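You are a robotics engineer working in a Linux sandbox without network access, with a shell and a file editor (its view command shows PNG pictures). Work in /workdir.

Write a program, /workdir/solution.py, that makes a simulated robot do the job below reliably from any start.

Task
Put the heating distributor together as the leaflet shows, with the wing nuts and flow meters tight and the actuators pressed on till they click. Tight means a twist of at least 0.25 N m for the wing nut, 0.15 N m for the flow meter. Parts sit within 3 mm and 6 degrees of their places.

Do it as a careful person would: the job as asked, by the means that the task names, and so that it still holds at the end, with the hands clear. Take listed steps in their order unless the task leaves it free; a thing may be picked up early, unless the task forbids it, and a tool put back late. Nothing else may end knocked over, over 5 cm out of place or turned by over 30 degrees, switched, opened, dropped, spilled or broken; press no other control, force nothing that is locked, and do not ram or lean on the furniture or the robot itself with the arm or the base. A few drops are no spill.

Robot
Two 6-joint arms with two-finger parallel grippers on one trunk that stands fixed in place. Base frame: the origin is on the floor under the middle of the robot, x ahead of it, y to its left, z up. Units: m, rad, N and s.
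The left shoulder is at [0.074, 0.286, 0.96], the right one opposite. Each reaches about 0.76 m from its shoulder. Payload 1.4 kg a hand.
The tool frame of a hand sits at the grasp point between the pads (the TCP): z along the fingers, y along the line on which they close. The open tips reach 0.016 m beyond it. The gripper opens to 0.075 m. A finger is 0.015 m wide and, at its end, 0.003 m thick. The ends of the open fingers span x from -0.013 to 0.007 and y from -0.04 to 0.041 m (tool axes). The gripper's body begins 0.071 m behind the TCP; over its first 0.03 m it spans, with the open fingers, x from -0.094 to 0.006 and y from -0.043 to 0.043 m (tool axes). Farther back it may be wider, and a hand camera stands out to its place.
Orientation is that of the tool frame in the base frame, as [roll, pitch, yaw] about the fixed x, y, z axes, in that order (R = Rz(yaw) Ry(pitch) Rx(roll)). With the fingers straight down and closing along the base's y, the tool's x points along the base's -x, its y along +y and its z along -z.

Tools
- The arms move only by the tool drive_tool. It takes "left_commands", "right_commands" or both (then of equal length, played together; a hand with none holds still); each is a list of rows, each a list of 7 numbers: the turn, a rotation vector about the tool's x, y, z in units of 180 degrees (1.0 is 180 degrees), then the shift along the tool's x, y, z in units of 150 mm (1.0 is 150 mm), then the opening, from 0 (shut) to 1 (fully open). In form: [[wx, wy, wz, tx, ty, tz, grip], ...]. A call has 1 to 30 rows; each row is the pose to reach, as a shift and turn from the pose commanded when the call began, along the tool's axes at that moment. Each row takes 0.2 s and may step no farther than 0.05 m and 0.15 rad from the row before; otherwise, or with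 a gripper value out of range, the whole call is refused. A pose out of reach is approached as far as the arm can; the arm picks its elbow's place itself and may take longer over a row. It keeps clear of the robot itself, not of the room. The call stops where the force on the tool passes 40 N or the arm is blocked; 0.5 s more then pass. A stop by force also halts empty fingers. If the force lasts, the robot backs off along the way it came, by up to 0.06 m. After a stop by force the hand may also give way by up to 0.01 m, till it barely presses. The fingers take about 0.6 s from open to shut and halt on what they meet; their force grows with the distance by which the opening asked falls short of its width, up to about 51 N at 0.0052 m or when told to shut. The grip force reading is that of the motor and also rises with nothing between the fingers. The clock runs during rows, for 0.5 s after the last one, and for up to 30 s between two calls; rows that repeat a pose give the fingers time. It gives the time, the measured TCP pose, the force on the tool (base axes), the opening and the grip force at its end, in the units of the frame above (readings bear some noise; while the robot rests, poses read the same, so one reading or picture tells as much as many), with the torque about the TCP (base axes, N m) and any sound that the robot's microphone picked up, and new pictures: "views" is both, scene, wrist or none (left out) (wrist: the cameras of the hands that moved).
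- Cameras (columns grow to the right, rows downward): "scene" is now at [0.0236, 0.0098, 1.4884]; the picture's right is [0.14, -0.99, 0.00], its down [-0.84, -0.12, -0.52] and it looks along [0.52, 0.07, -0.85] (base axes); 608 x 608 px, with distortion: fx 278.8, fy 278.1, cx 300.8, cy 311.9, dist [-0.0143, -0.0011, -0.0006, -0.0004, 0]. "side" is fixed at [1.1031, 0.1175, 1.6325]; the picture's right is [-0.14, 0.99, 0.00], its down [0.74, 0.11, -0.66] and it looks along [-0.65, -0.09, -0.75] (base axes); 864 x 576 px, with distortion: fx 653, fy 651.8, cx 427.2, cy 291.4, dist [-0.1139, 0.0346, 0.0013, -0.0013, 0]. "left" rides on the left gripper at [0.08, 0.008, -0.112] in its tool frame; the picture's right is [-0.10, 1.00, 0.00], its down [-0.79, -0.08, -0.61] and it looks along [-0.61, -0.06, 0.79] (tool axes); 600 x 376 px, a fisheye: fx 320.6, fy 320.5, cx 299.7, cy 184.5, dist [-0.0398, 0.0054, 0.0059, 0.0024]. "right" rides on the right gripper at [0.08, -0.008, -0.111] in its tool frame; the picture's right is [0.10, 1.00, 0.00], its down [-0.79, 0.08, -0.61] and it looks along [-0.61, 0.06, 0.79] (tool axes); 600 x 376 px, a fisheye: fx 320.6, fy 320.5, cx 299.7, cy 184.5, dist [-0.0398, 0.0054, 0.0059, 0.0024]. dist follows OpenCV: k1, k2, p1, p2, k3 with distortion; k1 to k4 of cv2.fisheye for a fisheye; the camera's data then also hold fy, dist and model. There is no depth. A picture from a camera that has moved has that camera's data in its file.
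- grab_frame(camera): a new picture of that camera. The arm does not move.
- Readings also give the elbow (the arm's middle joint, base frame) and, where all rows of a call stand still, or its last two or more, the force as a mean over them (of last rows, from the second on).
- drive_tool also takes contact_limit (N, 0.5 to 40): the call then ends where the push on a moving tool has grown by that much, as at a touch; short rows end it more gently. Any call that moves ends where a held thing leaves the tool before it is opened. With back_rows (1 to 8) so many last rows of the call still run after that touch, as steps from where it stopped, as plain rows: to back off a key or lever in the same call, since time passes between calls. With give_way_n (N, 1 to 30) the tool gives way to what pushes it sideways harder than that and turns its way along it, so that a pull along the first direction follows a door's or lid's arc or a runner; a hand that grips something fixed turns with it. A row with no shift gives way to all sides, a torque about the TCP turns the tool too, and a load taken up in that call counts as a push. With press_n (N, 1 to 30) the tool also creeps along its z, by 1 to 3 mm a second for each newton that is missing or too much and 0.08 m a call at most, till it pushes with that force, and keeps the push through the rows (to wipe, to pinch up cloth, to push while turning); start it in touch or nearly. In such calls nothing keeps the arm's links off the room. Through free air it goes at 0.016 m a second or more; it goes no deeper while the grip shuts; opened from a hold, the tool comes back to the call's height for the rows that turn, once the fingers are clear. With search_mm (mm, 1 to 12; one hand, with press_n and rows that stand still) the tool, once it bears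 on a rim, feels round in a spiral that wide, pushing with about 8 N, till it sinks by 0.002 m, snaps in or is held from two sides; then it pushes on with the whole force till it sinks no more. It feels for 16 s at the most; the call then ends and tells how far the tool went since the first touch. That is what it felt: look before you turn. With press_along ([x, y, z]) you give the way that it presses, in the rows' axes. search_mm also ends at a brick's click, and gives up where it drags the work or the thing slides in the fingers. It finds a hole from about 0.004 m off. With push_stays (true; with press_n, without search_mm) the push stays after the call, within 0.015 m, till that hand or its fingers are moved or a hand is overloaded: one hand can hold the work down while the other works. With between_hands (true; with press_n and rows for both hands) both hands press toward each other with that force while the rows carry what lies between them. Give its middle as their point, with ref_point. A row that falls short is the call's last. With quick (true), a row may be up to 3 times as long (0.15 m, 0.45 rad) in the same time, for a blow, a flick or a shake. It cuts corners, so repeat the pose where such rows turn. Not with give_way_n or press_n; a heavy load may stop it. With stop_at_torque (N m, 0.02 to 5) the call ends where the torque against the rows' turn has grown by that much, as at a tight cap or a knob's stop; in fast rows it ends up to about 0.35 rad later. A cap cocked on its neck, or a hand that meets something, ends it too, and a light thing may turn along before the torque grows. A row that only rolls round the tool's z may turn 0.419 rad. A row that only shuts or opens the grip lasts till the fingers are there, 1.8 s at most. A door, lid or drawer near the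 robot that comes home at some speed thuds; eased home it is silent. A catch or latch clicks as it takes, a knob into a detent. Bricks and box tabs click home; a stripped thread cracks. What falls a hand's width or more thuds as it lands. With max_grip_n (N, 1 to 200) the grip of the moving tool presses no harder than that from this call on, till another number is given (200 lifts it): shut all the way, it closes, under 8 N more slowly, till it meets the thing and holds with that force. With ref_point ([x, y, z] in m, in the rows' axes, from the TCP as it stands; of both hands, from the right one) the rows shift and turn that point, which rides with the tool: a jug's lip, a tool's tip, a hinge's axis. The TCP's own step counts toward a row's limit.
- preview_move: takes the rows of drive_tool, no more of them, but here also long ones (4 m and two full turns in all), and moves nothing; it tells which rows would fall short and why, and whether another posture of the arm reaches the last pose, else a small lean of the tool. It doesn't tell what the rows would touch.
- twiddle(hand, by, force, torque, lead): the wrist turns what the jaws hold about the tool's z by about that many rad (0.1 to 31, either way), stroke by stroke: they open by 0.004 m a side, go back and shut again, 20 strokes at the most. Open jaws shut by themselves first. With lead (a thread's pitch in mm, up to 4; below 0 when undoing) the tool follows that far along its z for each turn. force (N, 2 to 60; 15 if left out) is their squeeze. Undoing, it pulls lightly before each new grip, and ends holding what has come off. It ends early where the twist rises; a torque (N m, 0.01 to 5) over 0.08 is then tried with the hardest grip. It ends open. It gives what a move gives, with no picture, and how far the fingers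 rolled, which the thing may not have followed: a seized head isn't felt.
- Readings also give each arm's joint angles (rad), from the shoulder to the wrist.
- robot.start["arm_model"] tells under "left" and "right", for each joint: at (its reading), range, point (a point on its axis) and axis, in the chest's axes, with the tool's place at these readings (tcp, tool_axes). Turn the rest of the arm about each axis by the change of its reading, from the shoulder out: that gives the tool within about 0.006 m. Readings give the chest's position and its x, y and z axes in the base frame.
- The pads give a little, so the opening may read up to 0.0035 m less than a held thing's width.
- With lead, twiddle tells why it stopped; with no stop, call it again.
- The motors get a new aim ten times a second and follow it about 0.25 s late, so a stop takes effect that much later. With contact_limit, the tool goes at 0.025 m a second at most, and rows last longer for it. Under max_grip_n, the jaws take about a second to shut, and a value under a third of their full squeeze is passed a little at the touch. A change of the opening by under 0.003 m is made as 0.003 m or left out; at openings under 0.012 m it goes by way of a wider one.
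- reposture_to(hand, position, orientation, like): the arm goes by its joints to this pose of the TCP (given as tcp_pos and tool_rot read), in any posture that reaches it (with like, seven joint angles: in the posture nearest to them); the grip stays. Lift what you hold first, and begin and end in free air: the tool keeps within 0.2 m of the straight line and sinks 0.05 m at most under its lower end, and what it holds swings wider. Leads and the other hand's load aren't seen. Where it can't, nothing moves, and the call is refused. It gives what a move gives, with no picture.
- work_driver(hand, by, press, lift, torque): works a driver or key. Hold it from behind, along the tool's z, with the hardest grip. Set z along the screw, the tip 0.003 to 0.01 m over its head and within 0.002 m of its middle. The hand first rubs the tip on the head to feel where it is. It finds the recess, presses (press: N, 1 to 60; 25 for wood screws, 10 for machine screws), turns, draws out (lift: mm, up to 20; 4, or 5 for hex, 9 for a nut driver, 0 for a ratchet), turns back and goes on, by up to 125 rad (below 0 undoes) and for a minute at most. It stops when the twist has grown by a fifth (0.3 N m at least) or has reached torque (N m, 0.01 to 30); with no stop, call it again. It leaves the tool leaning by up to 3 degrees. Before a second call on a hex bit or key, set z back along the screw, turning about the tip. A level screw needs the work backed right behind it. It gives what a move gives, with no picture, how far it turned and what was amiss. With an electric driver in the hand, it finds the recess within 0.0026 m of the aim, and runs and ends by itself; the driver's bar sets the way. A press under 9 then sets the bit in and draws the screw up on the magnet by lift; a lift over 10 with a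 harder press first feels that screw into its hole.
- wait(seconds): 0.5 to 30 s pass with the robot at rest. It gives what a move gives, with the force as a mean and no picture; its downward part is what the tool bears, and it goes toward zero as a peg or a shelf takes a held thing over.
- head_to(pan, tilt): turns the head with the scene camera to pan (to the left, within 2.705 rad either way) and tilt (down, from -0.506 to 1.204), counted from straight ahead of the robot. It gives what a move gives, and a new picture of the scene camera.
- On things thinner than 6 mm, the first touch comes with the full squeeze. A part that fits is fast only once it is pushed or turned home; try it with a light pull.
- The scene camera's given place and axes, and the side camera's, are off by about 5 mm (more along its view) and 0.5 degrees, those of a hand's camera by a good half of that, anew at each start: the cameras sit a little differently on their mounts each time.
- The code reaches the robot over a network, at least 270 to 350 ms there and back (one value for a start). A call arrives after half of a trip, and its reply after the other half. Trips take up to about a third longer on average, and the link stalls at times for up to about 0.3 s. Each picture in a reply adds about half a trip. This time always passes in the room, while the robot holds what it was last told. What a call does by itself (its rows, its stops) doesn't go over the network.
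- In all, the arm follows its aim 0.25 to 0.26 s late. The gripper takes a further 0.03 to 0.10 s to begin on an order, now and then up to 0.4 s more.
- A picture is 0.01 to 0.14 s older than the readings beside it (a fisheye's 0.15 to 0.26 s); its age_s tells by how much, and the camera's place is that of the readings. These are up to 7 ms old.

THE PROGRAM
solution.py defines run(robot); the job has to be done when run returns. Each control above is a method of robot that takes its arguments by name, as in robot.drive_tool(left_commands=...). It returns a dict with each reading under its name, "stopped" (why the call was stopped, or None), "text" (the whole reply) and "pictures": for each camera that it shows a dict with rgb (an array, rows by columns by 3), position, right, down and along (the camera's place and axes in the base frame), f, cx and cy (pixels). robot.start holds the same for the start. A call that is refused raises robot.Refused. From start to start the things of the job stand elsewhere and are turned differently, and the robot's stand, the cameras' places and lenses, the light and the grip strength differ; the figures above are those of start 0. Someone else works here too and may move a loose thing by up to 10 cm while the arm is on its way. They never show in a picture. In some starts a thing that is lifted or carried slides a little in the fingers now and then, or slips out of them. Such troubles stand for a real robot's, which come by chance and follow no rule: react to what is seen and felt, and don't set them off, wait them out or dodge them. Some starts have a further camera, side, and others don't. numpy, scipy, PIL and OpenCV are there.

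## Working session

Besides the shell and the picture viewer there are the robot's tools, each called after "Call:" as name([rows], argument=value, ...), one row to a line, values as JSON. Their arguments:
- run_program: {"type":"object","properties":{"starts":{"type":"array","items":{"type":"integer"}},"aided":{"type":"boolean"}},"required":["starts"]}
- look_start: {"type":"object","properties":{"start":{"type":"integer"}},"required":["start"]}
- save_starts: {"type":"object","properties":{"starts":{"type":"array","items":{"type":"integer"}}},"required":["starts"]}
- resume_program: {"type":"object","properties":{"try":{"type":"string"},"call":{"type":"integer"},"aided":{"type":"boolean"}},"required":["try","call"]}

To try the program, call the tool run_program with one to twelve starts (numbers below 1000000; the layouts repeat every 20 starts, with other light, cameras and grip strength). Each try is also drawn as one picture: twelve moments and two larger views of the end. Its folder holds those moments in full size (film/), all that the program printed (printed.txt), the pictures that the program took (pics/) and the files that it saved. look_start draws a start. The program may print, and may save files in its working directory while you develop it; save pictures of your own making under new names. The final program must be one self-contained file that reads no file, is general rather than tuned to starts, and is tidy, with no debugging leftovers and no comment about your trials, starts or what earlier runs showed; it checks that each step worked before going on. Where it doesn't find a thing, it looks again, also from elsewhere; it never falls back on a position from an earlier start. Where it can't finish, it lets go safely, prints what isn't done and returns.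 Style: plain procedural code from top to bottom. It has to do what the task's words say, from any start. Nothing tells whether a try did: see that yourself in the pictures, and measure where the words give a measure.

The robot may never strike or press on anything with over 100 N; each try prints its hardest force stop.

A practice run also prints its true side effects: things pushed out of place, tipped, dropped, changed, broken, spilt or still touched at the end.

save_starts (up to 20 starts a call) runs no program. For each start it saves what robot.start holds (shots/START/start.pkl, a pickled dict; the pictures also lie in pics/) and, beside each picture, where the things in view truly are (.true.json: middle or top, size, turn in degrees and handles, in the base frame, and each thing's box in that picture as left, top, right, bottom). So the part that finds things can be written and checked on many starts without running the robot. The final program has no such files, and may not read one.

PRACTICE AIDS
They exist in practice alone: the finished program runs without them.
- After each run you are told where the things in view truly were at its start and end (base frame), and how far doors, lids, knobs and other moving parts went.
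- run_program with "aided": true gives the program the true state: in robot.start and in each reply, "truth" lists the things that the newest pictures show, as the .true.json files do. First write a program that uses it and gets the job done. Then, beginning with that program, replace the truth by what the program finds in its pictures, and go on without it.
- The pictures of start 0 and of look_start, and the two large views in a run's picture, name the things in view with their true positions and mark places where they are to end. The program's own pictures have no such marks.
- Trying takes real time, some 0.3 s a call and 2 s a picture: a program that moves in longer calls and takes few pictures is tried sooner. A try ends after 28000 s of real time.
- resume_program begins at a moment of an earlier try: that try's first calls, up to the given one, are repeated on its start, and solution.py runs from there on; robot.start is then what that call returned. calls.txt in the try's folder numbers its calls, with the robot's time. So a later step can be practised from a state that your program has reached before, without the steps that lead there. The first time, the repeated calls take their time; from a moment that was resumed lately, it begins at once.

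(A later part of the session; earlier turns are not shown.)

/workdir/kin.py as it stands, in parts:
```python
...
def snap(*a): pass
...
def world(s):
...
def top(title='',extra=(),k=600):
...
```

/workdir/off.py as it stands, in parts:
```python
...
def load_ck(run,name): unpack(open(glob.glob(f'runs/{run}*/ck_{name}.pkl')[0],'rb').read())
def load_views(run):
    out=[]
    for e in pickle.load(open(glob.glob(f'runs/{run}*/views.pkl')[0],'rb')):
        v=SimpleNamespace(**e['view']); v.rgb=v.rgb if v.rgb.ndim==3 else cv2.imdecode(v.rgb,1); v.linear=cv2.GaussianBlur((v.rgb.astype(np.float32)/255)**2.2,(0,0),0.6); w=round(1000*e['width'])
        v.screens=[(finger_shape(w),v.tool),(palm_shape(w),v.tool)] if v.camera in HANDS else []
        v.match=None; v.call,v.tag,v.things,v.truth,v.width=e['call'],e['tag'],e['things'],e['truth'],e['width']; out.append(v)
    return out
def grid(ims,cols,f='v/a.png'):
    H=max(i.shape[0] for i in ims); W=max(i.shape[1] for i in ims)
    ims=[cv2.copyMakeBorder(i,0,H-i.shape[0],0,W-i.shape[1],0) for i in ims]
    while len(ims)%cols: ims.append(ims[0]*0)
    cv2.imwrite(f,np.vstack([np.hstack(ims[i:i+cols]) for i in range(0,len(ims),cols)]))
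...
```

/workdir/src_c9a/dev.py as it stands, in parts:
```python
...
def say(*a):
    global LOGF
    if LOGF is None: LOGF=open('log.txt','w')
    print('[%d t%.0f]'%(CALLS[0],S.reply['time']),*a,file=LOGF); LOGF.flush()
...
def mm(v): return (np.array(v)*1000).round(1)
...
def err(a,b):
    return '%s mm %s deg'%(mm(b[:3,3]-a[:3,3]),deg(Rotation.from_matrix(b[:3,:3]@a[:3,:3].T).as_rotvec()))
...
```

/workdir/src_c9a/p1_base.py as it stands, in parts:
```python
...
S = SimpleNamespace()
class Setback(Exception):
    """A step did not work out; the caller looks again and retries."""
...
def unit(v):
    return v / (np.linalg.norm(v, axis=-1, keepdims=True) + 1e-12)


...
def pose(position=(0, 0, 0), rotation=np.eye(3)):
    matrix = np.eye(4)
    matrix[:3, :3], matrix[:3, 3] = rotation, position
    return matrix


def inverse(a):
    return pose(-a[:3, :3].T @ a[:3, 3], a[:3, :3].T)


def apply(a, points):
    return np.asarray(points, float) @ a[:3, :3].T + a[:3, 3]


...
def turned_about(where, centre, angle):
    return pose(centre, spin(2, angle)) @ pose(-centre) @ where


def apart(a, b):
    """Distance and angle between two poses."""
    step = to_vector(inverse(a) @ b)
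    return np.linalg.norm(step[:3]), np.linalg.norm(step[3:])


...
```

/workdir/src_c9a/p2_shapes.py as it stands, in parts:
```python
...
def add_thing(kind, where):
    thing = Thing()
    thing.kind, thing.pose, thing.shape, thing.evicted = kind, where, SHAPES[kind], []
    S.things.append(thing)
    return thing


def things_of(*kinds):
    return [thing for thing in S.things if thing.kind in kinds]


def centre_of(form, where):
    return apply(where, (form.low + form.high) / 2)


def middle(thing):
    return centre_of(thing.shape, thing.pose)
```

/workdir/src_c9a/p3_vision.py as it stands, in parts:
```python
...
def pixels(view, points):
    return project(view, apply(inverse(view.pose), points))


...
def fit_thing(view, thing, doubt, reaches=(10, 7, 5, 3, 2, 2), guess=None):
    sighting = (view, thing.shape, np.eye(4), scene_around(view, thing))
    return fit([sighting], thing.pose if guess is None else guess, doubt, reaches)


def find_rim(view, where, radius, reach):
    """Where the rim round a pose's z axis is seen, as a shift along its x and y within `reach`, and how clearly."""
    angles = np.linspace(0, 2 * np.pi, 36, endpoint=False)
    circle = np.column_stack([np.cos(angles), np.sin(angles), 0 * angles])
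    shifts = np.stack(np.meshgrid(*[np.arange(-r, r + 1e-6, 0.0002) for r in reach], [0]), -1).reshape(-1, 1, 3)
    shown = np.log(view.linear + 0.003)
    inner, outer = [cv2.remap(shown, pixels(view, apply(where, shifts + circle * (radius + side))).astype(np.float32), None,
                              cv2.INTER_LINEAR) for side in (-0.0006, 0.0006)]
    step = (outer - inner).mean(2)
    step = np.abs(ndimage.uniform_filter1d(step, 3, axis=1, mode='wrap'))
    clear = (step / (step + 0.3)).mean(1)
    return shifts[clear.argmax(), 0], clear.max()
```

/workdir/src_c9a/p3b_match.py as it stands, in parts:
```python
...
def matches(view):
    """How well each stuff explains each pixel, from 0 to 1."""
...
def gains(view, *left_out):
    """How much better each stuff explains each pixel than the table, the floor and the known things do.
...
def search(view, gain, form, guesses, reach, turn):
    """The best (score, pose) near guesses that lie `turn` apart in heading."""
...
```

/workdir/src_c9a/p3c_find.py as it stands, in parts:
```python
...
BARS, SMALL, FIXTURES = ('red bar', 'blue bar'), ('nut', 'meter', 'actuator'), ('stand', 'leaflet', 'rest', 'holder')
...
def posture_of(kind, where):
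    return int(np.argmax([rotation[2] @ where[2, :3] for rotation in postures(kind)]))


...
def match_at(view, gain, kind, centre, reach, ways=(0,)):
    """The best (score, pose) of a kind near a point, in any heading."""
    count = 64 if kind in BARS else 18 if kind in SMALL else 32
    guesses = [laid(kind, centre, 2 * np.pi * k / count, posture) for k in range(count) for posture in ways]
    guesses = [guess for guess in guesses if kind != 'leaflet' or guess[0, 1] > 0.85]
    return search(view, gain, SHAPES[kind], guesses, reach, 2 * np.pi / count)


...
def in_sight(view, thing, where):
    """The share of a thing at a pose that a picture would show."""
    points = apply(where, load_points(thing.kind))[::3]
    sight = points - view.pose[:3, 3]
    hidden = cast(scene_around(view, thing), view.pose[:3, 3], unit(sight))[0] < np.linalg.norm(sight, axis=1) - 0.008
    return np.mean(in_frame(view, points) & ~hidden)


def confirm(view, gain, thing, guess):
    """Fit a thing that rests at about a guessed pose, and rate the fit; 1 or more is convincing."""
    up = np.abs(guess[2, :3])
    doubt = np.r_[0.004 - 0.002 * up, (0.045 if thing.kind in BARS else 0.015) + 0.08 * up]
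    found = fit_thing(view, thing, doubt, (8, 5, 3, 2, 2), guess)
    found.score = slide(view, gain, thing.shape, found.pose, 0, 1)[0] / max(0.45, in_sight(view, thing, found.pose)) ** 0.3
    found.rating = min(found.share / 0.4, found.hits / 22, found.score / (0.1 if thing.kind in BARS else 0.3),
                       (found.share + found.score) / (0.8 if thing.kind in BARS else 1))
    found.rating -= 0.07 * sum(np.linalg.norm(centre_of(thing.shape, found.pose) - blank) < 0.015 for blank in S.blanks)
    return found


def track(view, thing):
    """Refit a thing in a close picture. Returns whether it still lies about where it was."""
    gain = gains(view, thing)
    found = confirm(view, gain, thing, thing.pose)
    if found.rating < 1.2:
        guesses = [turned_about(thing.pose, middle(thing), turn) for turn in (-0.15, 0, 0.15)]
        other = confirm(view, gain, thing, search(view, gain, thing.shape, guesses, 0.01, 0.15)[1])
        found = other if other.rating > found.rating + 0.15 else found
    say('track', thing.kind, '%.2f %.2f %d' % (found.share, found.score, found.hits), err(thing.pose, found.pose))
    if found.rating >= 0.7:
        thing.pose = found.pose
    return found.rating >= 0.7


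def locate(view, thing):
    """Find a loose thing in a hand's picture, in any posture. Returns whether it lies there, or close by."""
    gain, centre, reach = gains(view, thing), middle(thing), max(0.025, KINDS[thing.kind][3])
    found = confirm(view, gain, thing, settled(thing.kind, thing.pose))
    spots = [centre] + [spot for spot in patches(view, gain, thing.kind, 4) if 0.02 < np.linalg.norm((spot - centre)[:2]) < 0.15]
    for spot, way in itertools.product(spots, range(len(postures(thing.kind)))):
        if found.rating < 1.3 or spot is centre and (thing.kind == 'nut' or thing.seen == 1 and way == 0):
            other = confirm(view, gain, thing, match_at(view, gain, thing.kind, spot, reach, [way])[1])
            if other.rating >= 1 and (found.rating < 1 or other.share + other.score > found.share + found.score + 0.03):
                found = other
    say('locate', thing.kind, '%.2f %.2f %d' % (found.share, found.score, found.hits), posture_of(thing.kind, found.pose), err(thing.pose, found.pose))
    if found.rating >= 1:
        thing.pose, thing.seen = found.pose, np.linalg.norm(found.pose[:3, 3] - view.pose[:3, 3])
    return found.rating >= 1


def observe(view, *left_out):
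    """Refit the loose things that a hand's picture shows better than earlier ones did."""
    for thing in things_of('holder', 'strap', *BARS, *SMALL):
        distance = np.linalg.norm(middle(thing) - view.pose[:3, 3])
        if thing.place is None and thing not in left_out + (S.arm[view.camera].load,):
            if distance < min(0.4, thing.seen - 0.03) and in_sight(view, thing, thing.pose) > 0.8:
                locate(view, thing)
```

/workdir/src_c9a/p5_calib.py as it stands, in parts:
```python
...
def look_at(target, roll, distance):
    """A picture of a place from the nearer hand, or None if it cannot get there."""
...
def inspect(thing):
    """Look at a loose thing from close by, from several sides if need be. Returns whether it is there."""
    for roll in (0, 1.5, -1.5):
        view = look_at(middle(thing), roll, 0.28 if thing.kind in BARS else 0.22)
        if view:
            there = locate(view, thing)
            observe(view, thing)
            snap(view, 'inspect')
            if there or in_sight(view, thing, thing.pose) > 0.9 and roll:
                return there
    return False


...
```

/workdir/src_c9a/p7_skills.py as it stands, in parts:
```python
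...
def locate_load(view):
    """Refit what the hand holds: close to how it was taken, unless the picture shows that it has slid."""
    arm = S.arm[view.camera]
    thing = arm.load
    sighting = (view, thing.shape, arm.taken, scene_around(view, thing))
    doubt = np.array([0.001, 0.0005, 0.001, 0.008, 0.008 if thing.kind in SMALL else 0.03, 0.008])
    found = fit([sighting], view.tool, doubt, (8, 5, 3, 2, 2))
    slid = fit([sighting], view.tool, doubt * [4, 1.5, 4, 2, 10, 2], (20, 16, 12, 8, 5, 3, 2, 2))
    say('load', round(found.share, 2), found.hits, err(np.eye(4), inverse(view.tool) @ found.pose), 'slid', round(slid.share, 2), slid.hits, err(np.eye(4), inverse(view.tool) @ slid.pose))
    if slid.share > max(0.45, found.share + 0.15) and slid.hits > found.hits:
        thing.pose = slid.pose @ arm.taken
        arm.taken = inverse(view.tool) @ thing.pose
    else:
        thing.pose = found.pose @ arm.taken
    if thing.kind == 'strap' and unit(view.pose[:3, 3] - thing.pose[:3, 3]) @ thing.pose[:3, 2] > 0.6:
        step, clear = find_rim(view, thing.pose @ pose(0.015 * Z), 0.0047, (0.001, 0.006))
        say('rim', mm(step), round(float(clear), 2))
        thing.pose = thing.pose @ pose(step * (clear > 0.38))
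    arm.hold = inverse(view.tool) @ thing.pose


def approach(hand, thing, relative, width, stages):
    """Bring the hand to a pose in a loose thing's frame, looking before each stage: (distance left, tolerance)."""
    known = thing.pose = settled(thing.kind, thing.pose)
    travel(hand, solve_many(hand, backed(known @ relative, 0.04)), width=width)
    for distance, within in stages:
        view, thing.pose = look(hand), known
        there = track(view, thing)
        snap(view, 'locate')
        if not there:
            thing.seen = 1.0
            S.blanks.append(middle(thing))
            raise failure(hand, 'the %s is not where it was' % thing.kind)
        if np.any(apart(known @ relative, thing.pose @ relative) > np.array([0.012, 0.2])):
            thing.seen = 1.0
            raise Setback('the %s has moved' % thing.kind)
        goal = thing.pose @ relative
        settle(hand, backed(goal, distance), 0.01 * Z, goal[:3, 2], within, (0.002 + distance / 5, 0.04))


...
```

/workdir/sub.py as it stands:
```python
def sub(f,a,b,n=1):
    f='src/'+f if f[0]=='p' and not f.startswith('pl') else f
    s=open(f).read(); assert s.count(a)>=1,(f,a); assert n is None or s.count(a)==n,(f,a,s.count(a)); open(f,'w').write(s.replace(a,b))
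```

View /workdir/v/a.png

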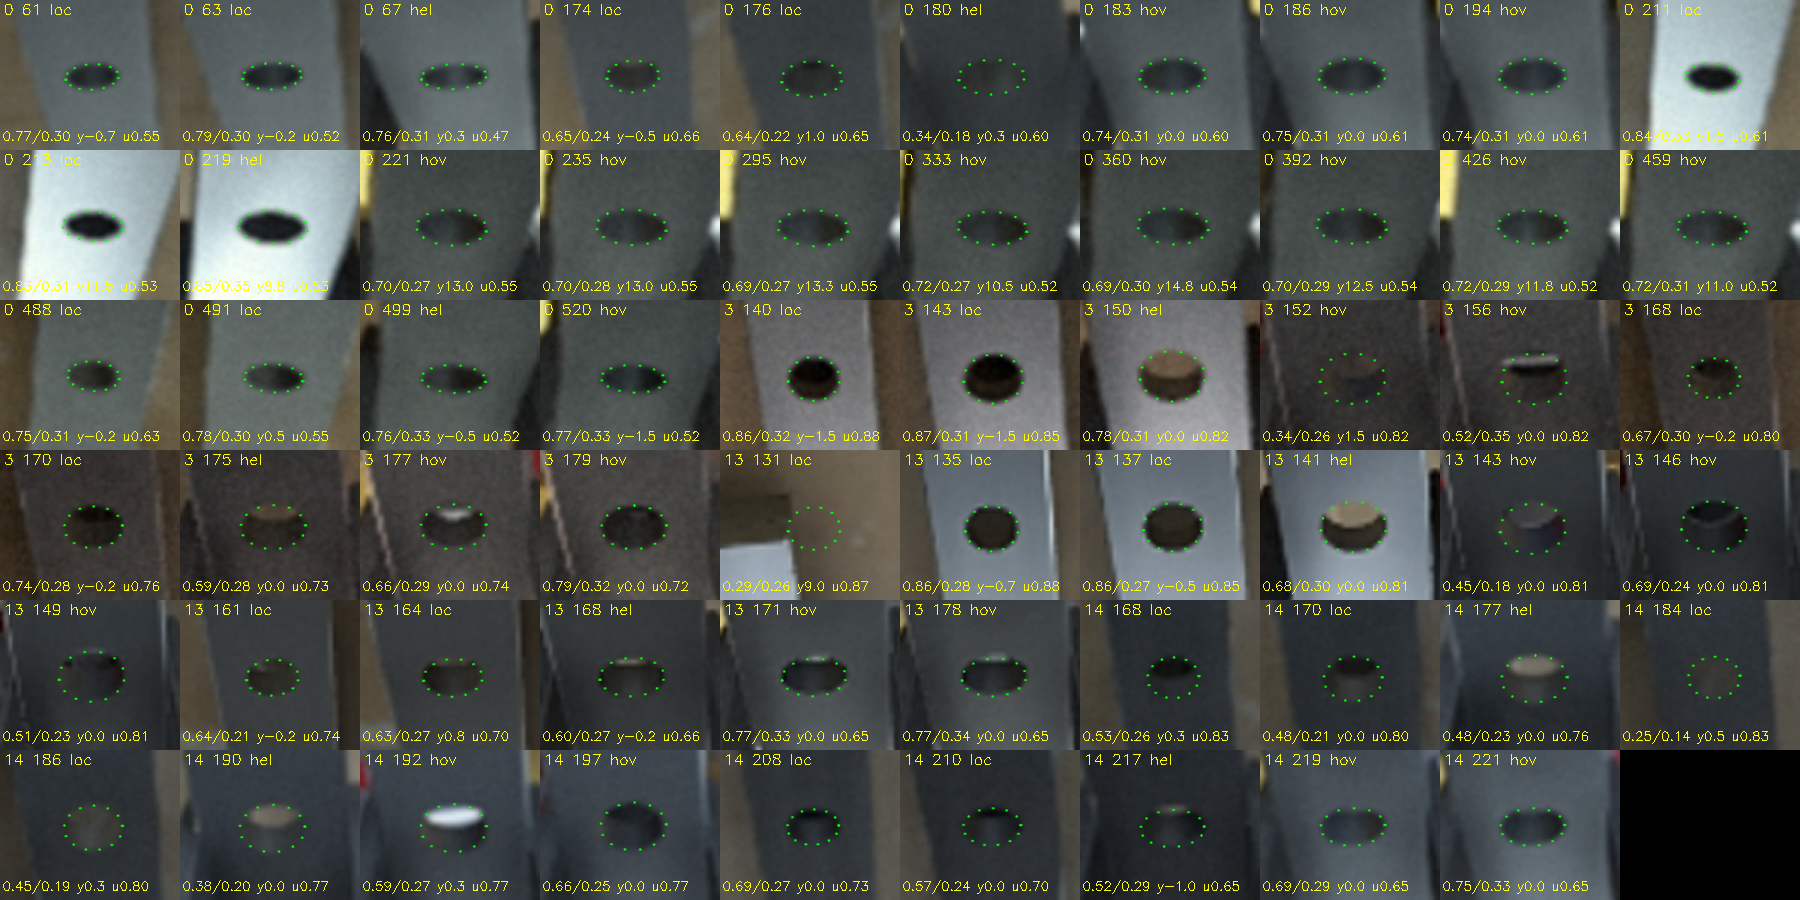

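```bash
cd /workdir && python3 - <<'E'
from sub import sub
sub('p3_vision.py','''    circle = np.column_stack([np.cos(angles), np.sin(angles), 0 * angles])
    shifts = np.stack(np.meshgrid(*[np.arange(-r, r + 1e-6, 0.0002) for r in reach], [0]), -1).reshape(-1, 1, 3)
    shown = np.log(view.linear + 0.003)
    inner, outer = [cv2.remap(shown, pixels(view, apply(where, shifts + circle * (radius + side))).astype(np.float32), None,
                              cv2.INTER_LINEAR) for side in (-0.0006, 0.0006)]
    step = (outer - inner).mean(2)
    step = np.abs(ndimage.uniform_filter1d(step, 3, axis=1, mode='wrap'))
''','''    circle = radius * np.column_stack([np.cos(angles), np.sin(angles), 0 * angles])
    shifts = np.stack(np.meshgrid(*[np.arange(-r, r + 1e-6, 0.00025) for r in reach], [0]), -1).reshape(-1, 1, 3)
    rim = pixels(view, apply(where, shifts + circle))
    normal = unit(np.roll(rim, 1, 1) - np.roll(rim, -1, 1))[..., ::-1] * [1, -1]
    shown = np.log(view.linear + 0.003).mean(2)
    inner, outer = [cv2.remap(shown, (rim + side * normal).astype(np.float32), None, cv2.INTER_LINEAR) for side in (-1.1, 1.1)]
    step = np.abs(ndimage.uniform_filter1d(outer - inner, 3, axis=1, mode='wrap'))
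''')
sub('p3_vision.py','''    return shifts[clear.argmax(), 0], clear.max()
''','''    return shifts[clear.argmax(), 0], clear.max()


def centred(view, kind, where):
    """A strap's outline tells little about its place along its length: shift its pose to where its hole is seen."""
    if kind != 'strap' or unit(view.pose[:3, 3] - where[:3, 3]) @ where[:3, 2] < 0.35:
        return where
    step, clear = find_rim(view, where @ pose(0.015 * Z), 0.0047, (0.001, 0.016))
    say('rim', mm(step), round(float(clear), 2))
    return where @ pose(step * (clear > (0.38 if abs(step[1]) < 0.004 else 0.45)))
''')
sub('p7_skills.py','''    if thing.kind == 'strap' and unit(view.pose[:3, 3] - thing.pose[:3, 3]) @ thing.pose[:3, 2] > 0.6:
        step, clear = find_rim(view, thing.pose @ pose(0.015 * Z), 0.0047, (0.001, 0.006))
        say('rim', mm(step), round(float(clear), 2))
        thing.pose = thing.pose @ pose(step * (clear > 0.38))
    arm.hold = inverse(view.tool) @ thing.pose
''','''    arm.hold = inverse(view.tool) @ centred(view, thing.kind, thing.pose)
    if apart(view.tool @ arm.hold, thing.pose)[0] > 0.003:
        arm.taken = arm.taken @ inverse(thing.pose) @ view.tool @ arm.hold
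''')
E
cat > r2.py <<'E'
from off import *
import sys
def setup(run,v):
    S.things=[]
    for k,P in v.things: add_thing(k,P)
for run in ('042_start0','042_start3','042_start13','042_start14'):
    load_ck(run,'cal'); V=load_views(run)
    for v in V:
        if v.tag not in('inspect','locate') or not v.truth: continue
        setup(run,v); matches(v)
        for t in things_of('nut'):
            d=np.linalg.norm(middle(t)-v.pose[:3,3])
            if t.pose[2,3]>0.79 or d>0.3 or in_sight(v,t,t.pose)<0.7 or (v.tag=='locate' and np.linalg.norm(middle(t)-v.tool[:3,3])>0.06): continue
            tr=[x for x in v.truth if x['name']=='wing nut' and np.linalg.norm(np.array(x['centre'])-middle(t))<0.015]
            if not tr: continue
            g=gains(v,t); out=[]
            for w in range(5):
                f=confirm(v,g,t,match_at(v,g,'nut',middle(t),0.025,[w])[1])
                out.append('%.2f/%.2f'%(f.share,f.score))
            print(run[9:],v.call,v.tag[:3],'d%.2f'%d,'up%.1f'%unit(v.pose[:3,3]-middle(t))[2],'had',posture_of('nut',t.pose),'true',tr[0]['tilt'],tr[0]['centre'][2],' '.join(out))
E
OMP_NUM_THREADS=1 python3 r2.py > v/r2.txt; wc -l v/r2.txt; grep -v 'true 0 ' v/r2.txt | awk 'NR%2==0 || /^0 /' | head -70
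```

```text
94 v/r2.txt
0 47 ins d0.28 up0.8 had 0 true 90 0.748 0.84/0.66 0.75/0.66 0.47/0.47 0.47/0.65 0.51/0.63
0 53 ins d0.30 up0.7 had 0 true 90 0.748 0.78/0.72 0.36/0.41 0.59/0.55 0.51/0.56 0.51/0.68
0 55 ins d0.22 up0.9 had 0 true 90 0.748 0.72/0.83 0.17/0.47 0.66/0.78 0.70/0.84 0.54/0.73
0 75 ins d0.28 up0.7 had 0 true 90 0.748 0.68/0.77 0.28/0.29 0.42/0.64 0.46/0.62 0.49/0.50
0 564 loc d0.19 up0.4 had 0 true 118 0.747 0.28/0.52 0.13/0.39 0.65/0.76 0.34/0.51 0.39/0.56
0 568 loc d0.17 up0.3 had 0 true 118 0.747 0.35/0.49 0.10/0.34 0.69/0.76 0.27/0.52 0.26/0.50
0 571 loc d0.14 up0.3 had 0 true 118 0.747 0.31/0.47 0.20/0.39 0.58/0.73 0.23/0.45 0.33/0.45
0 576 ins d0.22 up1.0 had 2 true 118 0.747 0.54/0.64 0.30/0.38 0.73/0.71 0.43/0.59 0.46/0.58
0 580 loc d0.19 up0.2 had 2 true 118 0.747 0.20/0.38 0.28/0.34 0.38/0.59 0.22/0.34 0.26/0.47
0 582 loc d0.17 up0.2 had 2 true 118 0.747 0.11/0.40 0.12/0.29 0.38/0.59 0.16/0.43 0.23/0.43
0 588 loc d0.15 up0.2 had 2 true 118 0.747 0.21/0.27 0.37/0.12 0.40/0.36 0.26/0.35 0.17/0.29
0 593 ins d0.22 up0.9 had 2 true 118 0.747 0.56/0.58 0.34/0.43 0.60/0.72 0.36/0.56 0.38/0.61
0 595 loc d0.18 up1.0 had 2 true 118 0.747 0.41/0.41 0.23/0.33 0.68/0.49 0.42/0.43 0.31/0.41
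0 597 loc d0.16 up1.0 had 2 true 118 0.747 0.29/0.38 0.18/0.36 0.46/0.47 0.25/0.40 0.22/0.40
0 604 loc d0.15 up0.9 had 2 true 118 0.747 0.21/0.39 0.26/0.38 0.38/0.44 0.15/0.41 0.17/0.37
0 607 ins d0.22 up0.9 had 2 true 118 0.747 0.56/0.66 0.34/0.37 0.78/0.74 0.34/0.56 0.40/0.62
0 609 loc d0.18 up0.9 had 2 true 118 0.747 0.41/0.54 0.49/0.51 0.52/0.54 0.31/0.47 0.34/0.47
0 611 loc d0.16 up0.9 had 2 true 118 0.747 0.24/0.43 0.18/0.53 0.43/0.53 0.18/0.40 0.23/0.42
0 613 loc d0.14 up0.8 had 2 true 118 0.747 0.19/0.42 0.23/0.49 0.51/0.51 0.15/0.46 0.16/0.47
0 625 ins d0.27 up0.8 had 0 true 90 0.748 0.77/0.64 0.35/0.38 0.50/0.49 0.59/0.54 0.50/0.54
0 625 ins d0.22 up0.9 had 2 true 118 0.747 0.60/0.60 0.17/0.24 0.72/0.64 0.46/0.46 0.40/0.55
0 628 loc d0.19 up0.2 had 2 true 118 0.747 0.30/0.46 0.19/0.30 0.63/0.73 0.28/0.52 0.24/0.50
0 630 loc d0.17 up0.2 had 2 true 118 0.747 0.32/0.45 0.14/0.27 0.49/0.72 0.29/0.49 0.40/0.48
0 632 loc d0.15 up0.1 had 2 true 118 0.747 0.22/0.44 0.19/0.22 0.53/0.62 0.34/0.35 0.33/0.25
0 643 ins d0.27 up0.8 had 0 true 90 0.748 0.65/0.65 0.38/0.39 0.45/0.60 0.54/0.54 0.49/0.55
0 785 loc d0.19 up1.0 had 0 true 90 0.748 0.79/0.60 0.25/0.29 0.62/0.59 0.74/0.63 0.51/0.64
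0 790 loc d0.16 up1.0 had 0 true 90 0.748 0.68/0.62 0.19/0.47 0.55/0.60 0.61/0.66 0.49/0.65
0 794 loc d0.15 up1.0 had 0 true 90 0.748 0.77/0.66 0.28/0.50 0.42/0.59 0.69/0.64 0.50/0.62
3 47 ins d0.22 up1.0 had 0 true 90 0.748 0.81/0.85 0.34/0.43 0.62/0.74 0.60/0.63 0.78/0.80
3 194 loc d0.16 up0.4 had 0 true 90 0.748 0.68/0.68 0.28/0.46 0.47/0.58 0.49/0.51 0.46/0.54
3 360 loc d0.18 up1.0 had 0 true 90 0.748 0.84/0.80 0.32/0.43 0.55/0.64 0.68/0.77 0.63/0.78
3 364 loc d0.15 up0.9 had 0 true 90 0.748 0.78/0.64 0.24/0.41 0.46/0.55 0.63/0.62 0.48/0.60
13 46 ins d0.29 up0.7 had 0 true 90 0.748 0.81/0.54 0.61/0.53 0.53/0.35 0.68/0.51 0.55/0.52
13 53 ins d0.29 up0.7 had 0 true 90 0.748 0.76/0.75 0.28/0.42 0.57/0.72 0.41/0.44 0.42/0.51
13 219 loc d0.17 up0.2 had 0 true 90 0.748 0.45/0.32 0.17/0.19 0.25/0.33 0.24/0.40 0.31/0.27
13 228 ins d0.22 up1.0 had 0 true 90 0.748 0.78/0.77 0.28/0.36 0.54/0.68 0.57/0.73 0.68/0.76
13 230 loc d0.18 up1.0 had 0 true 90 0.748 0.76/0.76 0.18/0.40 0.46/0.66 0.73/0.74 0.50/0.72
13 239 loc d0.14 up1.0 had 0 true 90 0.748 0.73/0.72 0.24/0.48 0.45/0.63 0.51/0.69 0.48/0.67
13 290 loc d0.17 up1.0 had 0 true 90 0.748 0.78/0.77 0.24/0.47 0.46/0.68 0.47/0.70 0.62/0.73
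13 296 loc d0.14 up0.9 had 0 true 90 0.748 0.83/0.70 0.21/0.49 0.40/0.60 0.54/0.62 0.59/0.68
13 522 loc d0.18 up1.0 had 4 true 90 0.754 0.63/0.44 0.26/0.17 0.59/0.37 0.56/0.43 0.73/0.42
13 529 loc d0.15 up0.9 had 4 true 90 0.754 0.60/0.47 0.17/0.29 0.34/0.39 0.34/0.45 0.83/0.49
13 545 ins d0.29 up0.7 had 2 true 144 0.75 0.47/0.59 0.28/0.37 0.61/0.61 0.52/0.53 0.33/0.49
13 555 ins d0.28 up0.7 had 3 true 90 0.754 0.49/0.47 0.52/0.46 0.54/0.45 0.77/0.58 0.40/0.35
14 46 ins d0.24 up0.9 had 0 true 90 0.748 0.85/0.70 0.20/0.39 0.64/0.54 0.73/0.67 0.62/0.62
14 235 loc d0.19 up0.5 had 0 true 90 0.748 0.80/0.71 0.35/0.38 0.28/0.52 0.48/0.54 0.35/0.55
14 248 loc d0.15 up0.4 had 0 true 90 0.748 0.77/0.69 0.24/0.43 0.37/0.40 0.41/0.56 0.43/0.56
14 423 loc d0.17 up1.0 had 0 true 90 0.748 0.81/0.69 0.21/0.23 0.76/0.69 0.78/0.72 0.56/0.71
```

```bash
cd /workdir && python3 - <<'E'
from sub import sub
sub('p3c_find.py','''    found = fit_thing(view, thing, doubt, (8, 5, 3, 2, 2), guess)
    found.score''','''    found = fit_thing(view, thing, doubt, (8, 5, 3, 2, 2), guess)
    found.pose = centred(view, thing.kind, found.pose)
    found.score''')
sub('p3c_find.py','''    found.rating -= 0.07 * sum(np.linalg.norm(centre_of(thing.shape, found.pose) - blank) < 0.015 for blank in S.blanks)
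''','')
sub('p3c_find.py','''    """Refit a thing in a close picture. Returns whether it still lies about where it was."""
    gain = gains(view, thing)
    found = confirm(view, gain, thing, thing.pose)
    if found.rating < 1.2:
        guesses = [turned_about(thing.pose, middle(thing), turn) for turn in (-0.15, 0, 0.15)]
        other = confirm(view, gain, thing, search(view, gain, thing.shape, guesses, 0.01, 0.15)[1])
        found = other if other.rating > found.rating + 0.15 else found
    say('track', thing.kind, '%.2f %.2f %d' % (found.share, found.score, found.hits), err(thing.pose, found.pose))
    if found.rating >= 0.7:
        thing.pose = found.pose
    return found.rating >= 0.7
''','''    """Refit a thing in a close picture, as far as it shows. Returns whether it may still lie about where it was."""
    gain, shown = gains(view, thing), in_sight(view, thing, thing.pose)
    found = confirm(view, gain, thing, thing.pose)
    if found.rating < 1.2 and shown > 0.4:
        guesses = [turned_about(thing.pose, middle(thing), turn) for turn in (-0.15, 0, 0.15)]
        starts = [search(view, gain, thing.shape, guesses, 0.01, 0.15)[1]]
        starts += [match_at(view, gain, 'nut', middle(thing), 0.02, [way])[1] for way in range(5) if thing.kind == 'nut']
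        other = max((confirm(view, gain, thing, start) for start in starts), key=lambda other: other.share + other.score)
        found = other if other.rating > 0.7 and other.share + other.score > found.share + found.score + 0.2 else found
    say('track', thing.kind, '%.2f %.2f %d' % (found.share, found.score, found.hits), 'shown %.2f' % shown, posture_of(thing.kind, found.pose), err(thing.pose, found.pose))
    clear = found.rating >= 0.7 or found.share > 0.4 and found.hits > 22 and found.score > 0.08
    if clear:
        thing.pose = found.pose
    return clear or shown < 0.35 or found.rating > 0.55
''')
sub('p3c_find.py','''    say('locate', thing.kind,''','''    found.rating -= 0.1 * sum(np.linalg.norm(centre_of(thing.shape, found.pose) - blank) < 0.015 for blank in S.blanks)
    say('locate', thing.kind,''')
sub('p5_calib.py','''    for roll in (0, 1.5, -1.5):
        view = look_at(middle(thing), roll, 0.28 if thing.kind in BARS else 0.22)
        if view:
            there = locate(view, thing)
            observe(view, thing)
            snap(view, 'inspect')
            if there or in_sight(view, thing, thing.pose) > 0.9 and roll:
                return there
    return False
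''','''    found = False
    for roll in (0, 1.5, -1.5):
        expected = middle(thing)
        view = look_at(expected, roll, 0.28 if thing.kind in BARS else 0.22)
        if view:
            there = locate(view, thing)
            found |= there
            observe(view, thing)
            snap(view, 'inspect')
            plain = in_sight(view, thing, thing.pose) > (0.6 if there else 0.9)
            if plain and (np.linalg.norm(middle(thing) - expected) < 0.035 if there else roll):
                break
    return found
''')
sub('p7_skills.py','''        if np.any(apart(known @ relative, thing.pose @ relative) > np.array([0.012, 0.2])):
            thing.seen = 1.0
            raise Setback('the %s has moved' % thing.kind)
''','''        if np.any(apart(known @ relative, thing.pose @ relative) > np.array([0.012, 0.2])):
            thing.seen = 0.1 if posture_of(thing.kind, thing.pose) != posture_of(thing.kind, known) else 1.0
            raise Setback('the %s does not lie as expected' % thing.kind)
''')
E
cat kin.py | head -150; cat kin.sh
```

```text
"""kinematic harness: kin.py LAYOUTS"""
exec(open("off.py").read())
import json
def tr(s):
    th={}
    for f in sorted(glob.glob(f'shots/{s}/pics/*.true.json')):
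        for t in json.load(open(f))['things']: th[(t['name'],tuple(t['centre']))]=t
    return list(th.values())
Q={}; W={}; V=[0]
def say(*a):
    if V[0] or a[0] in('plan','SETBACK','drag','aside','stroke plan','HIT'): print('  [%d %.0fs]'%(CALLS[0],time.process_time()-T0[0]),*a,flush=True)
    if a[0]=='SETBACK': raise Quit()
T0=[0]
def snap(*a): pass
def checkpoint(*a): pass
def joints(h): return Q[h].copy()
def opening(h): return W[h]
def take_over(h): pass
def near(t): return ''
def force(h): return '',''
real_look=look
def look(c):
    CALLS[0]+=1; return SimpleNamespace(camera=c)
def track(v,t): return True
def locate(v,t): t.seen=.2; return True
def observe(*a): pass
def locate_stand(v,k): put_in_place(FITTINGS)
def locate_load(v): a=S.arm[v.camera]; a.load.pose=tool_pose(v.camera)@a.hold
def check_place(h,t): pass
def set_jaws(h,width,force=200):
    CALLS[0]+=1; S.arm[h].width=width; T=inverse(tool_pose(h)); w=width
    if width<W[h]+1e-6 and W[h]>0:
        if S.arm[h].load: w=W[h]
        else:
            if PICK[0]: w=max(w,PICK[1])
            for t in things_of(*THREADS):
                if t.place is not None and not t.done: w=max(w,.02 if t.kind=='nut' else .026)
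    W[h]=w
PICK=[None,0]; real_pick=pick
def pick(plan,t):
    PICK[:]=t,plan.grasp.width; real_pick(plan,t); PICK[0]=None
def follow(h,path,width=None,free=True,push=0.,pushing=False):
    CALLS[0]+=1+len(path)//30
    if width is not None and abs(width-S.arm[h].width)>.001: set_jaws(h,width); CALLS[0]-=1
    m=min(slack(h,q) for q in path)
    if m<.0: say('HIT','limit',round(m,3),[f.name for f in traceback.extract_stack()[-5:-1]])
    Q[h]=np.array(path[-1]); S.snapped|=np.max(push)>20
    tight=any(t.kind in THREADS and not t.done and t.turned>THREADS[t.kind][3] for t in S.things)
    S.reply[h+'_wrist_torque']=[0,0,.08+.6*tight]
    return True
def world(s):
    st=pickle.load(open(f'shots/{s}/start.pkl','rb'))
    robot=SimpleNamespace(start=st,Refused=KeyError,grab_frame=lambda camera:st)
    begin(robot); CALLS[0]=0; T0[0]=time.process_time()
    for h in HANDS: Q[h]=PARKED[h].copy(); W[h]=.075
    map_table(real_look('scene')); S.clutter=np.ones_like(S.table); S.bare=S.clutter
    T=tr(s)
    for t in T:
        k=NAMES.get(t['name']); c=np.array(t['centre']); yaw=np.radians(t['yaw']); R=spin(2,yaw); flat=pose([c[0],c[1],TABLE],R)
        if k in('stand','strap','holder','rest'): add_thing(k,flat)
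        elif t['name']=='distributor leaflet': add_thing('leaflet',flat@pose((0,-.095,0)))
    if not things_of('rest'):
        t=[t for t in T if t['name']=='red flow bar'][0]; R=spin(2,np.radians(t['yaw'])); add_thing('rest',levelled(pose(t['centre']+R@[.017,.044,0],R)))
    for t in T:
        k=NAMES.get(t['name']); c=np.array(t['centre']); yaw=np.radians(t['yaw'])
        if k in BARS: add_thing(k,laid(k,c,yaw,0 if t['tilt']<45 else SIDE[0]))
        elif k in SMALL: add_thing(k,laid(k,c,yaw-np.pi/2))
    st=things_of('stand')[0].pose; H=pickle.load(open('d2.pkl','rb'))
    if s+100 in H:
        d=dict(H[s+100][1]); S.table=H[s+100][0]
        add_thing('leaflet',d['leaflet']); things_of('rest')[0].pose=d['rest']
        if s in(12,15): things_of('blue bar')[0].pose=dict(pickle.load(open('ds.pkl','rb'))[s+100])['blue bar']
        if not things_of('holder'): add_thing('holder',d['holder'])
    else: add_thing('leaflet',pose(st[:3,3]+[.15,0,0],spin(2,-np.pi/2)))
    for t in S.things: t.seen=.2
SIDE=[1]
COL=[(150,190,220),(160,160,160),(40,170,200),(30,30,200),(200,90,30),(250,250,250),(190,190,190),(110,160,210),(230,220,200),(60,60,60)]
def top(title='',extra=(),k=600):
    im=np.full((int(.75*k),int(1.3*k),3),40,np.uint8); px=lambda p:np.stack([(.8-p[...,1])*k,(.9-p[...,0])*k],-1)
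    g=np.stack(np.meshgrid(.8-np.arange(im.shape[1])/k,.9-np.arange(im.shape[0])/k)[::-1],-1); im[on_map(S.table,g)>0]=(90,120,140)
    tris=[(tri[:,2].mean(),px(tri),t.kind) for t in S.things for tri in apply(t.pose,t.shape.triangles)]+[(tri[:,2].mean(),px(tri),'') for f,P in extra for tri in apply(P,f.triangles)]
    for z,p,kd in sorted(tris,key=lambda e:e[0]):
        c=np.array({'red bar':COL[3],'blue bar':COL[4],'meter':(80,80,255),'actuator':COL[5],'nut':(0,255,0),'strap':COL[1],'':COL[9]}.get(kd,COL[7]))*min(1,.75+4*(z-TABLE))
        cv2.fillConvexPoly(im,(p*8).astype(np.int32),c.tolist(),cv2.LINE_AA,3)
    for h in HANDS:
        for r in(.5,.7): cv2.circle(im,tuple(px(BASE[h]).astype(int)),int(r*k),(0,200,200))
    return label(im,title)
class Quit(Exception): pass
def blockers(h,g,th,P,w):
    tool=P@g.tool; out={}
    for stage in (tool,backed(tool,.02),backed(tool,.04),lifted(tool,.018),lifted(tool,.035)):
        q=solve_many(h,stage); pts,room=arm_points(h,q,min(.075,w))
        d={'joint':slack(h,q)-.03,'table':(pts[:,2]-room).min()-TABLE+.002,'trunk':spare(TRUNK,pts,room+.012)}
        for t in S.things:
            if t is not th: d[t.kind]=min(d.get(t.kind,1),spare(t.shape,apply(inverse(t.pose),pts),room))
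        for k,v in d.items(): out[k]=min(out.get(k,1),v)
    k=min(out,key=out.get); return out[k],k
def why(th,goals):
    where=settled(th.kind,th.pose); po=posture_of(th.kind,where)
    for name,P,fam in(('start',[where],[po if th.kind in SMALL else 0]),('goal',goals,[0,1] if th.kind in SMALL else [0])):
        R=[(*blockers(h,g,th,p,g.width+(.011 if name=='start' else .008)),h,tilts(p@g.tool),g.width) for h in HANDS for f in fam for g in grasps(th.kind,f) for p in P[::3] if (g.fits or name=='start') and np.isfinite(reach_cost(h,p@g.tool))]
        R.sort(reverse=True); c=middle(th) if name=='start' else P[0][:3,3]
        print('   WHY',th.kind,name,c[:2].round(2),'r%.2f'%min(radius(h,c) for h in HANDS),len(R),sum(r[0]>=0 for r in R),[('%.1f'%(1000*r[0]),*r[1:]) for r in R[:2]])
real_free_up=free_up; FU=[0]
def free_up(t):
    FU[0]+=1
    if FU[0]==1: why(t,goals_for(t.kind))
    if FU[0]>3: raise Quit()
    real_free_up(t)
real_fit_one=fit_one
def fit_one(k): FU[0]=0; real_fit_one(k)
def get_bearings(): pass
if __name__=='__main__':
    V[0]='v' in sys.argv
    for s in [int(a) for a in sys.argv[1:] if a!='v']:
        world(s); print('layout',s,{k:len(things_of(k)) for k in KINDS if len(things_of(k))!=KINDS[k][0]})
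        b=begin; begin=lambda r:None
        try: job(S.robot)
        except Quit: print('  QUIT'); cv2.imwrite(f'v/k{s}.png',top(s))
        except Exception: print('EXC',traceback.extract_tb(sys.exc_info()[2])[-2:],sys.exc_info()[1])
        begin=b; print('  end',CALLS[0],'calls %.0f s'%(time.process_time()-T0[0]),flush=True)
#!/bin/bash
export OMP_NUM_THREADS=1; cd /workdir
timeout 560 python3 kin.py 0 2 4 6 8 10 12 14 16 18 > t1.txt 2>&1 &
timeout 560 python3 kin.py 1 3 5 7 9 11 13 15 17 19 > t2.txt 2>&1; wait
cat t1.txt t2.txt | grep -v -E -e 'plan [a-z ]* [123]  ' -e 'stroke plan' -e 'WHY.*goal' -e 'plan.* rough' | cut -c1-${1:-150} | sed 's/^ *1 //' | head -${2:-70}
```

```bash
cd /workdir && ./kin.sh 150 110
```

```text
layout 0 {}
  [0 2s] aside strap left False [0.37 0.22 0.74]
EXC [<FrameSummary file src/p5_calib.py, line 101 in inspect>, <FrameSummary file src/p3c_find.py, line 156 in in_sight>] 'types.SimpleNamespace' obje
  end 16 calls 3 s
layout 2 {}
  [0 1s] aside actuator left False [ 0.3738 -0.1     0.7601]
EXC [<FrameSummary file src/p5_calib.py, line 101 in inspect>, <FrameSummary file src/p3c_find.py, line 156 in in_sight>] 'types.SimpleNamespace' obje
  end 19 calls 2 s
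layout 4 {}
  [0 2s] aside meter right True [ 0.61   -0.228   0.7531]
EXC [<FrameSummary file src/p5_calib.py, line 101 in inspect>, <FrameSummary file src/p3c_find.py, line 156 in in_sight>] 'types.SimpleNamespace' obje
  end 15 calls 2 s
layout 6 {'holder': 0}
  [0 2s] aside meter left True [0.368  0.02   0.7531]
EXC [<FrameSummary file src/p5_calib.py, line 101 in inspect>, <FrameSummary file src/p3c_find.py, line 156 in in_sight>] 'types.SimpleNamespace' obje
  end 15 calls 3 s
layout 8 {}
  [0 2s] aside strap left False [0.43 0.18 0.74]
EXC [<FrameSummary file src/p5_calib.py, line 101 in inspect>, <FrameSummary file src/p3c_find.py, line 156 in in_sight>] 'types.SimpleNamespace' obje
  end 16 calls 2 s
layout 10 {}
  [0 1s] aside meter left False [ 0.324  -0.1677  0.7531]
EXC [<FrameSummary file src/p5_calib.py, line 101 in inspect>, <FrameSummary file src/p3c_find.py, line 156 in in_sight>] 'types.SimpleNamespace' obje
  end 19 calls 1 s
layout 12 {}
  [0 1s] aside nut left False [0.34   0.2894 0.7483]
EXC [<FrameSummary file src/p5_calib.py, line 101 in inspect>, <FrameSummary file src/p3c_find.py, line 156 in in_sight>] 'types.SimpleNamespace' obje
  end 16 calls 1 s
layout 14 {'holder': 0}
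  [0 1s] aside meter left False [ 0.398  -0.1     0.7531]
EXC [<FrameSummary file src/p5_calib.py, line 101 in inspect>, <FrameSummary file src/p3c_find.py, line 156 in in_sight>] 'types.SimpleNamespace' obje
  end 19 calls 2 s
layout 16 {}
  [0 1s] aside meter left False [0.458  0.22   0.7531]
EXC [<FrameSummary file src/p5_calib.py, line 101 in inspect>, <FrameSummary file src/p3c_find.py, line 156 in in_sight>] 'types.SimpleNamespace' obje
  end 17 calls 2 s
layout 18 {'holder': 0}
EXC [<FrameSummary file src/p5_calib.py, line 101 in inspect>, <FrameSummary file src/p3c_find.py, line 156 in in_sight>] 'types.SimpleNamespace' obje
  end 34 calls 2 s
layout 1 {'holder': 0}
EXC [<FrameSummary file src/p5_calib.py, line 101 in inspect>, <FrameSummary file src/p3c_find.py, line 156 in in_sight>] 'types.SimpleNamespace' obje
  end 92 calls 6 s
layout 3 {'holder': 0}
  [0 2s] aside meter right True [ 0.55   -0.052   0.7531]
EXC [<FrameSummary file src/p5_calib.py, line 101 in inspect>, <FrameSummary file src/p3c_find.py, line 156 in in_sight>] 'types.SimpleNamespace' obje
  end 15 calls 2 s
layout 5 {}
  [0 1s] aside meter left False [0.28   0.388  0.7531]
EXC [<FrameSummary file src/p5_calib.py, line 101 in inspect>, <FrameSummary file src/p3c_find.py, line 156 in in_sight>] 'types.SimpleNamespace' obje
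  end 16 calls 1 s
layout 7 {}
  [0 2s] aside strap left False [0.43 0.26 0.74]
EXC [<FrameSummary file src/p5_calib.py, line 101 in inspect>, <FrameSummary file src/p3c_find.py, line 156 in in_sight>] 'types.SimpleNamespace' obje
  end 16 calls 2 s
layout 9 {}
  [0 1s] aside meter right False [ 0.4    -0.372   0.7531]
EXC [<FrameSummary file src/p5_calib.py, line 101 in inspect>, <FrameSummary file src/p3c_find.py, line 156 in in_sight>] 'types.SimpleNamespace' obje
  end 16 calls 1 s
layout 11 {'holder': 0}
EXC [<FrameSummary file src/p5_calib.py, line 101 in inspect>, <FrameSummary file src/p3c_find.py, line 156 in in_sight>] 'types.SimpleNamespace' obje
  end 16 calls 2 s
layout 13 {'holder': 0}
EXC [<FrameSummary file src/p5_calib.py, line 101 in inspect>, <FrameSummary file src/p3c_find.py, line 156 in in_sight>] 'types.SimpleNamespace' obje
  end 88 calls 5 s
layout 15 {}
  [0 1s] aside meter right False [ 0.578  -0.26    0.7531]
EXC [<FrameSummary file src/p5_calib.py, line 101 in inspect>, <FrameSummary file src/p3c_find.py, line 156 in in_sight>] 'types.SimpleNamespace' obje
  end 17 calls 2 s
layout 17 {'holder': 0}
EXC [<FrameSummary file src/p5_calib.py, line 101 in inspect>, <FrameSummary file src/p3c_find.py, line 156 in in_sight>] 'types.SimpleNamespace' obje
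  end 89 calls 4 s
layout 19 {}
  [0 2s] aside meter right True [ 0.476  -0.3123  0.7531]
EXC [<FrameSummary file src/p5_calib.py, line 101 in inspect>, <FrameSummary file src/p3c_find.py, line 156 in in_sight>] 'types.SimpleNamespace' obje
  end 16 calls 2 s
```

```bash
cd /workdir && sed -i 's/^def observe(\*a): pass/def observe(*a): pass\ndef in_sight(*a): return 1/' kin.py && (./kin.sh 150 110 > v/kin.txt 2>&1 &) ; OMP_NUM_THREADS=1 python3 - <<'E'
exec(open('kin.py').read().split("if __name__")[0])
ims=[]
for s in (4,7,8,12,15,16,19,10):
    world(s); ims.append(top(s,k=600)[40:450,60:720])
grid(ims,3,'v/b.png')
E
```

```text
(no output)
```

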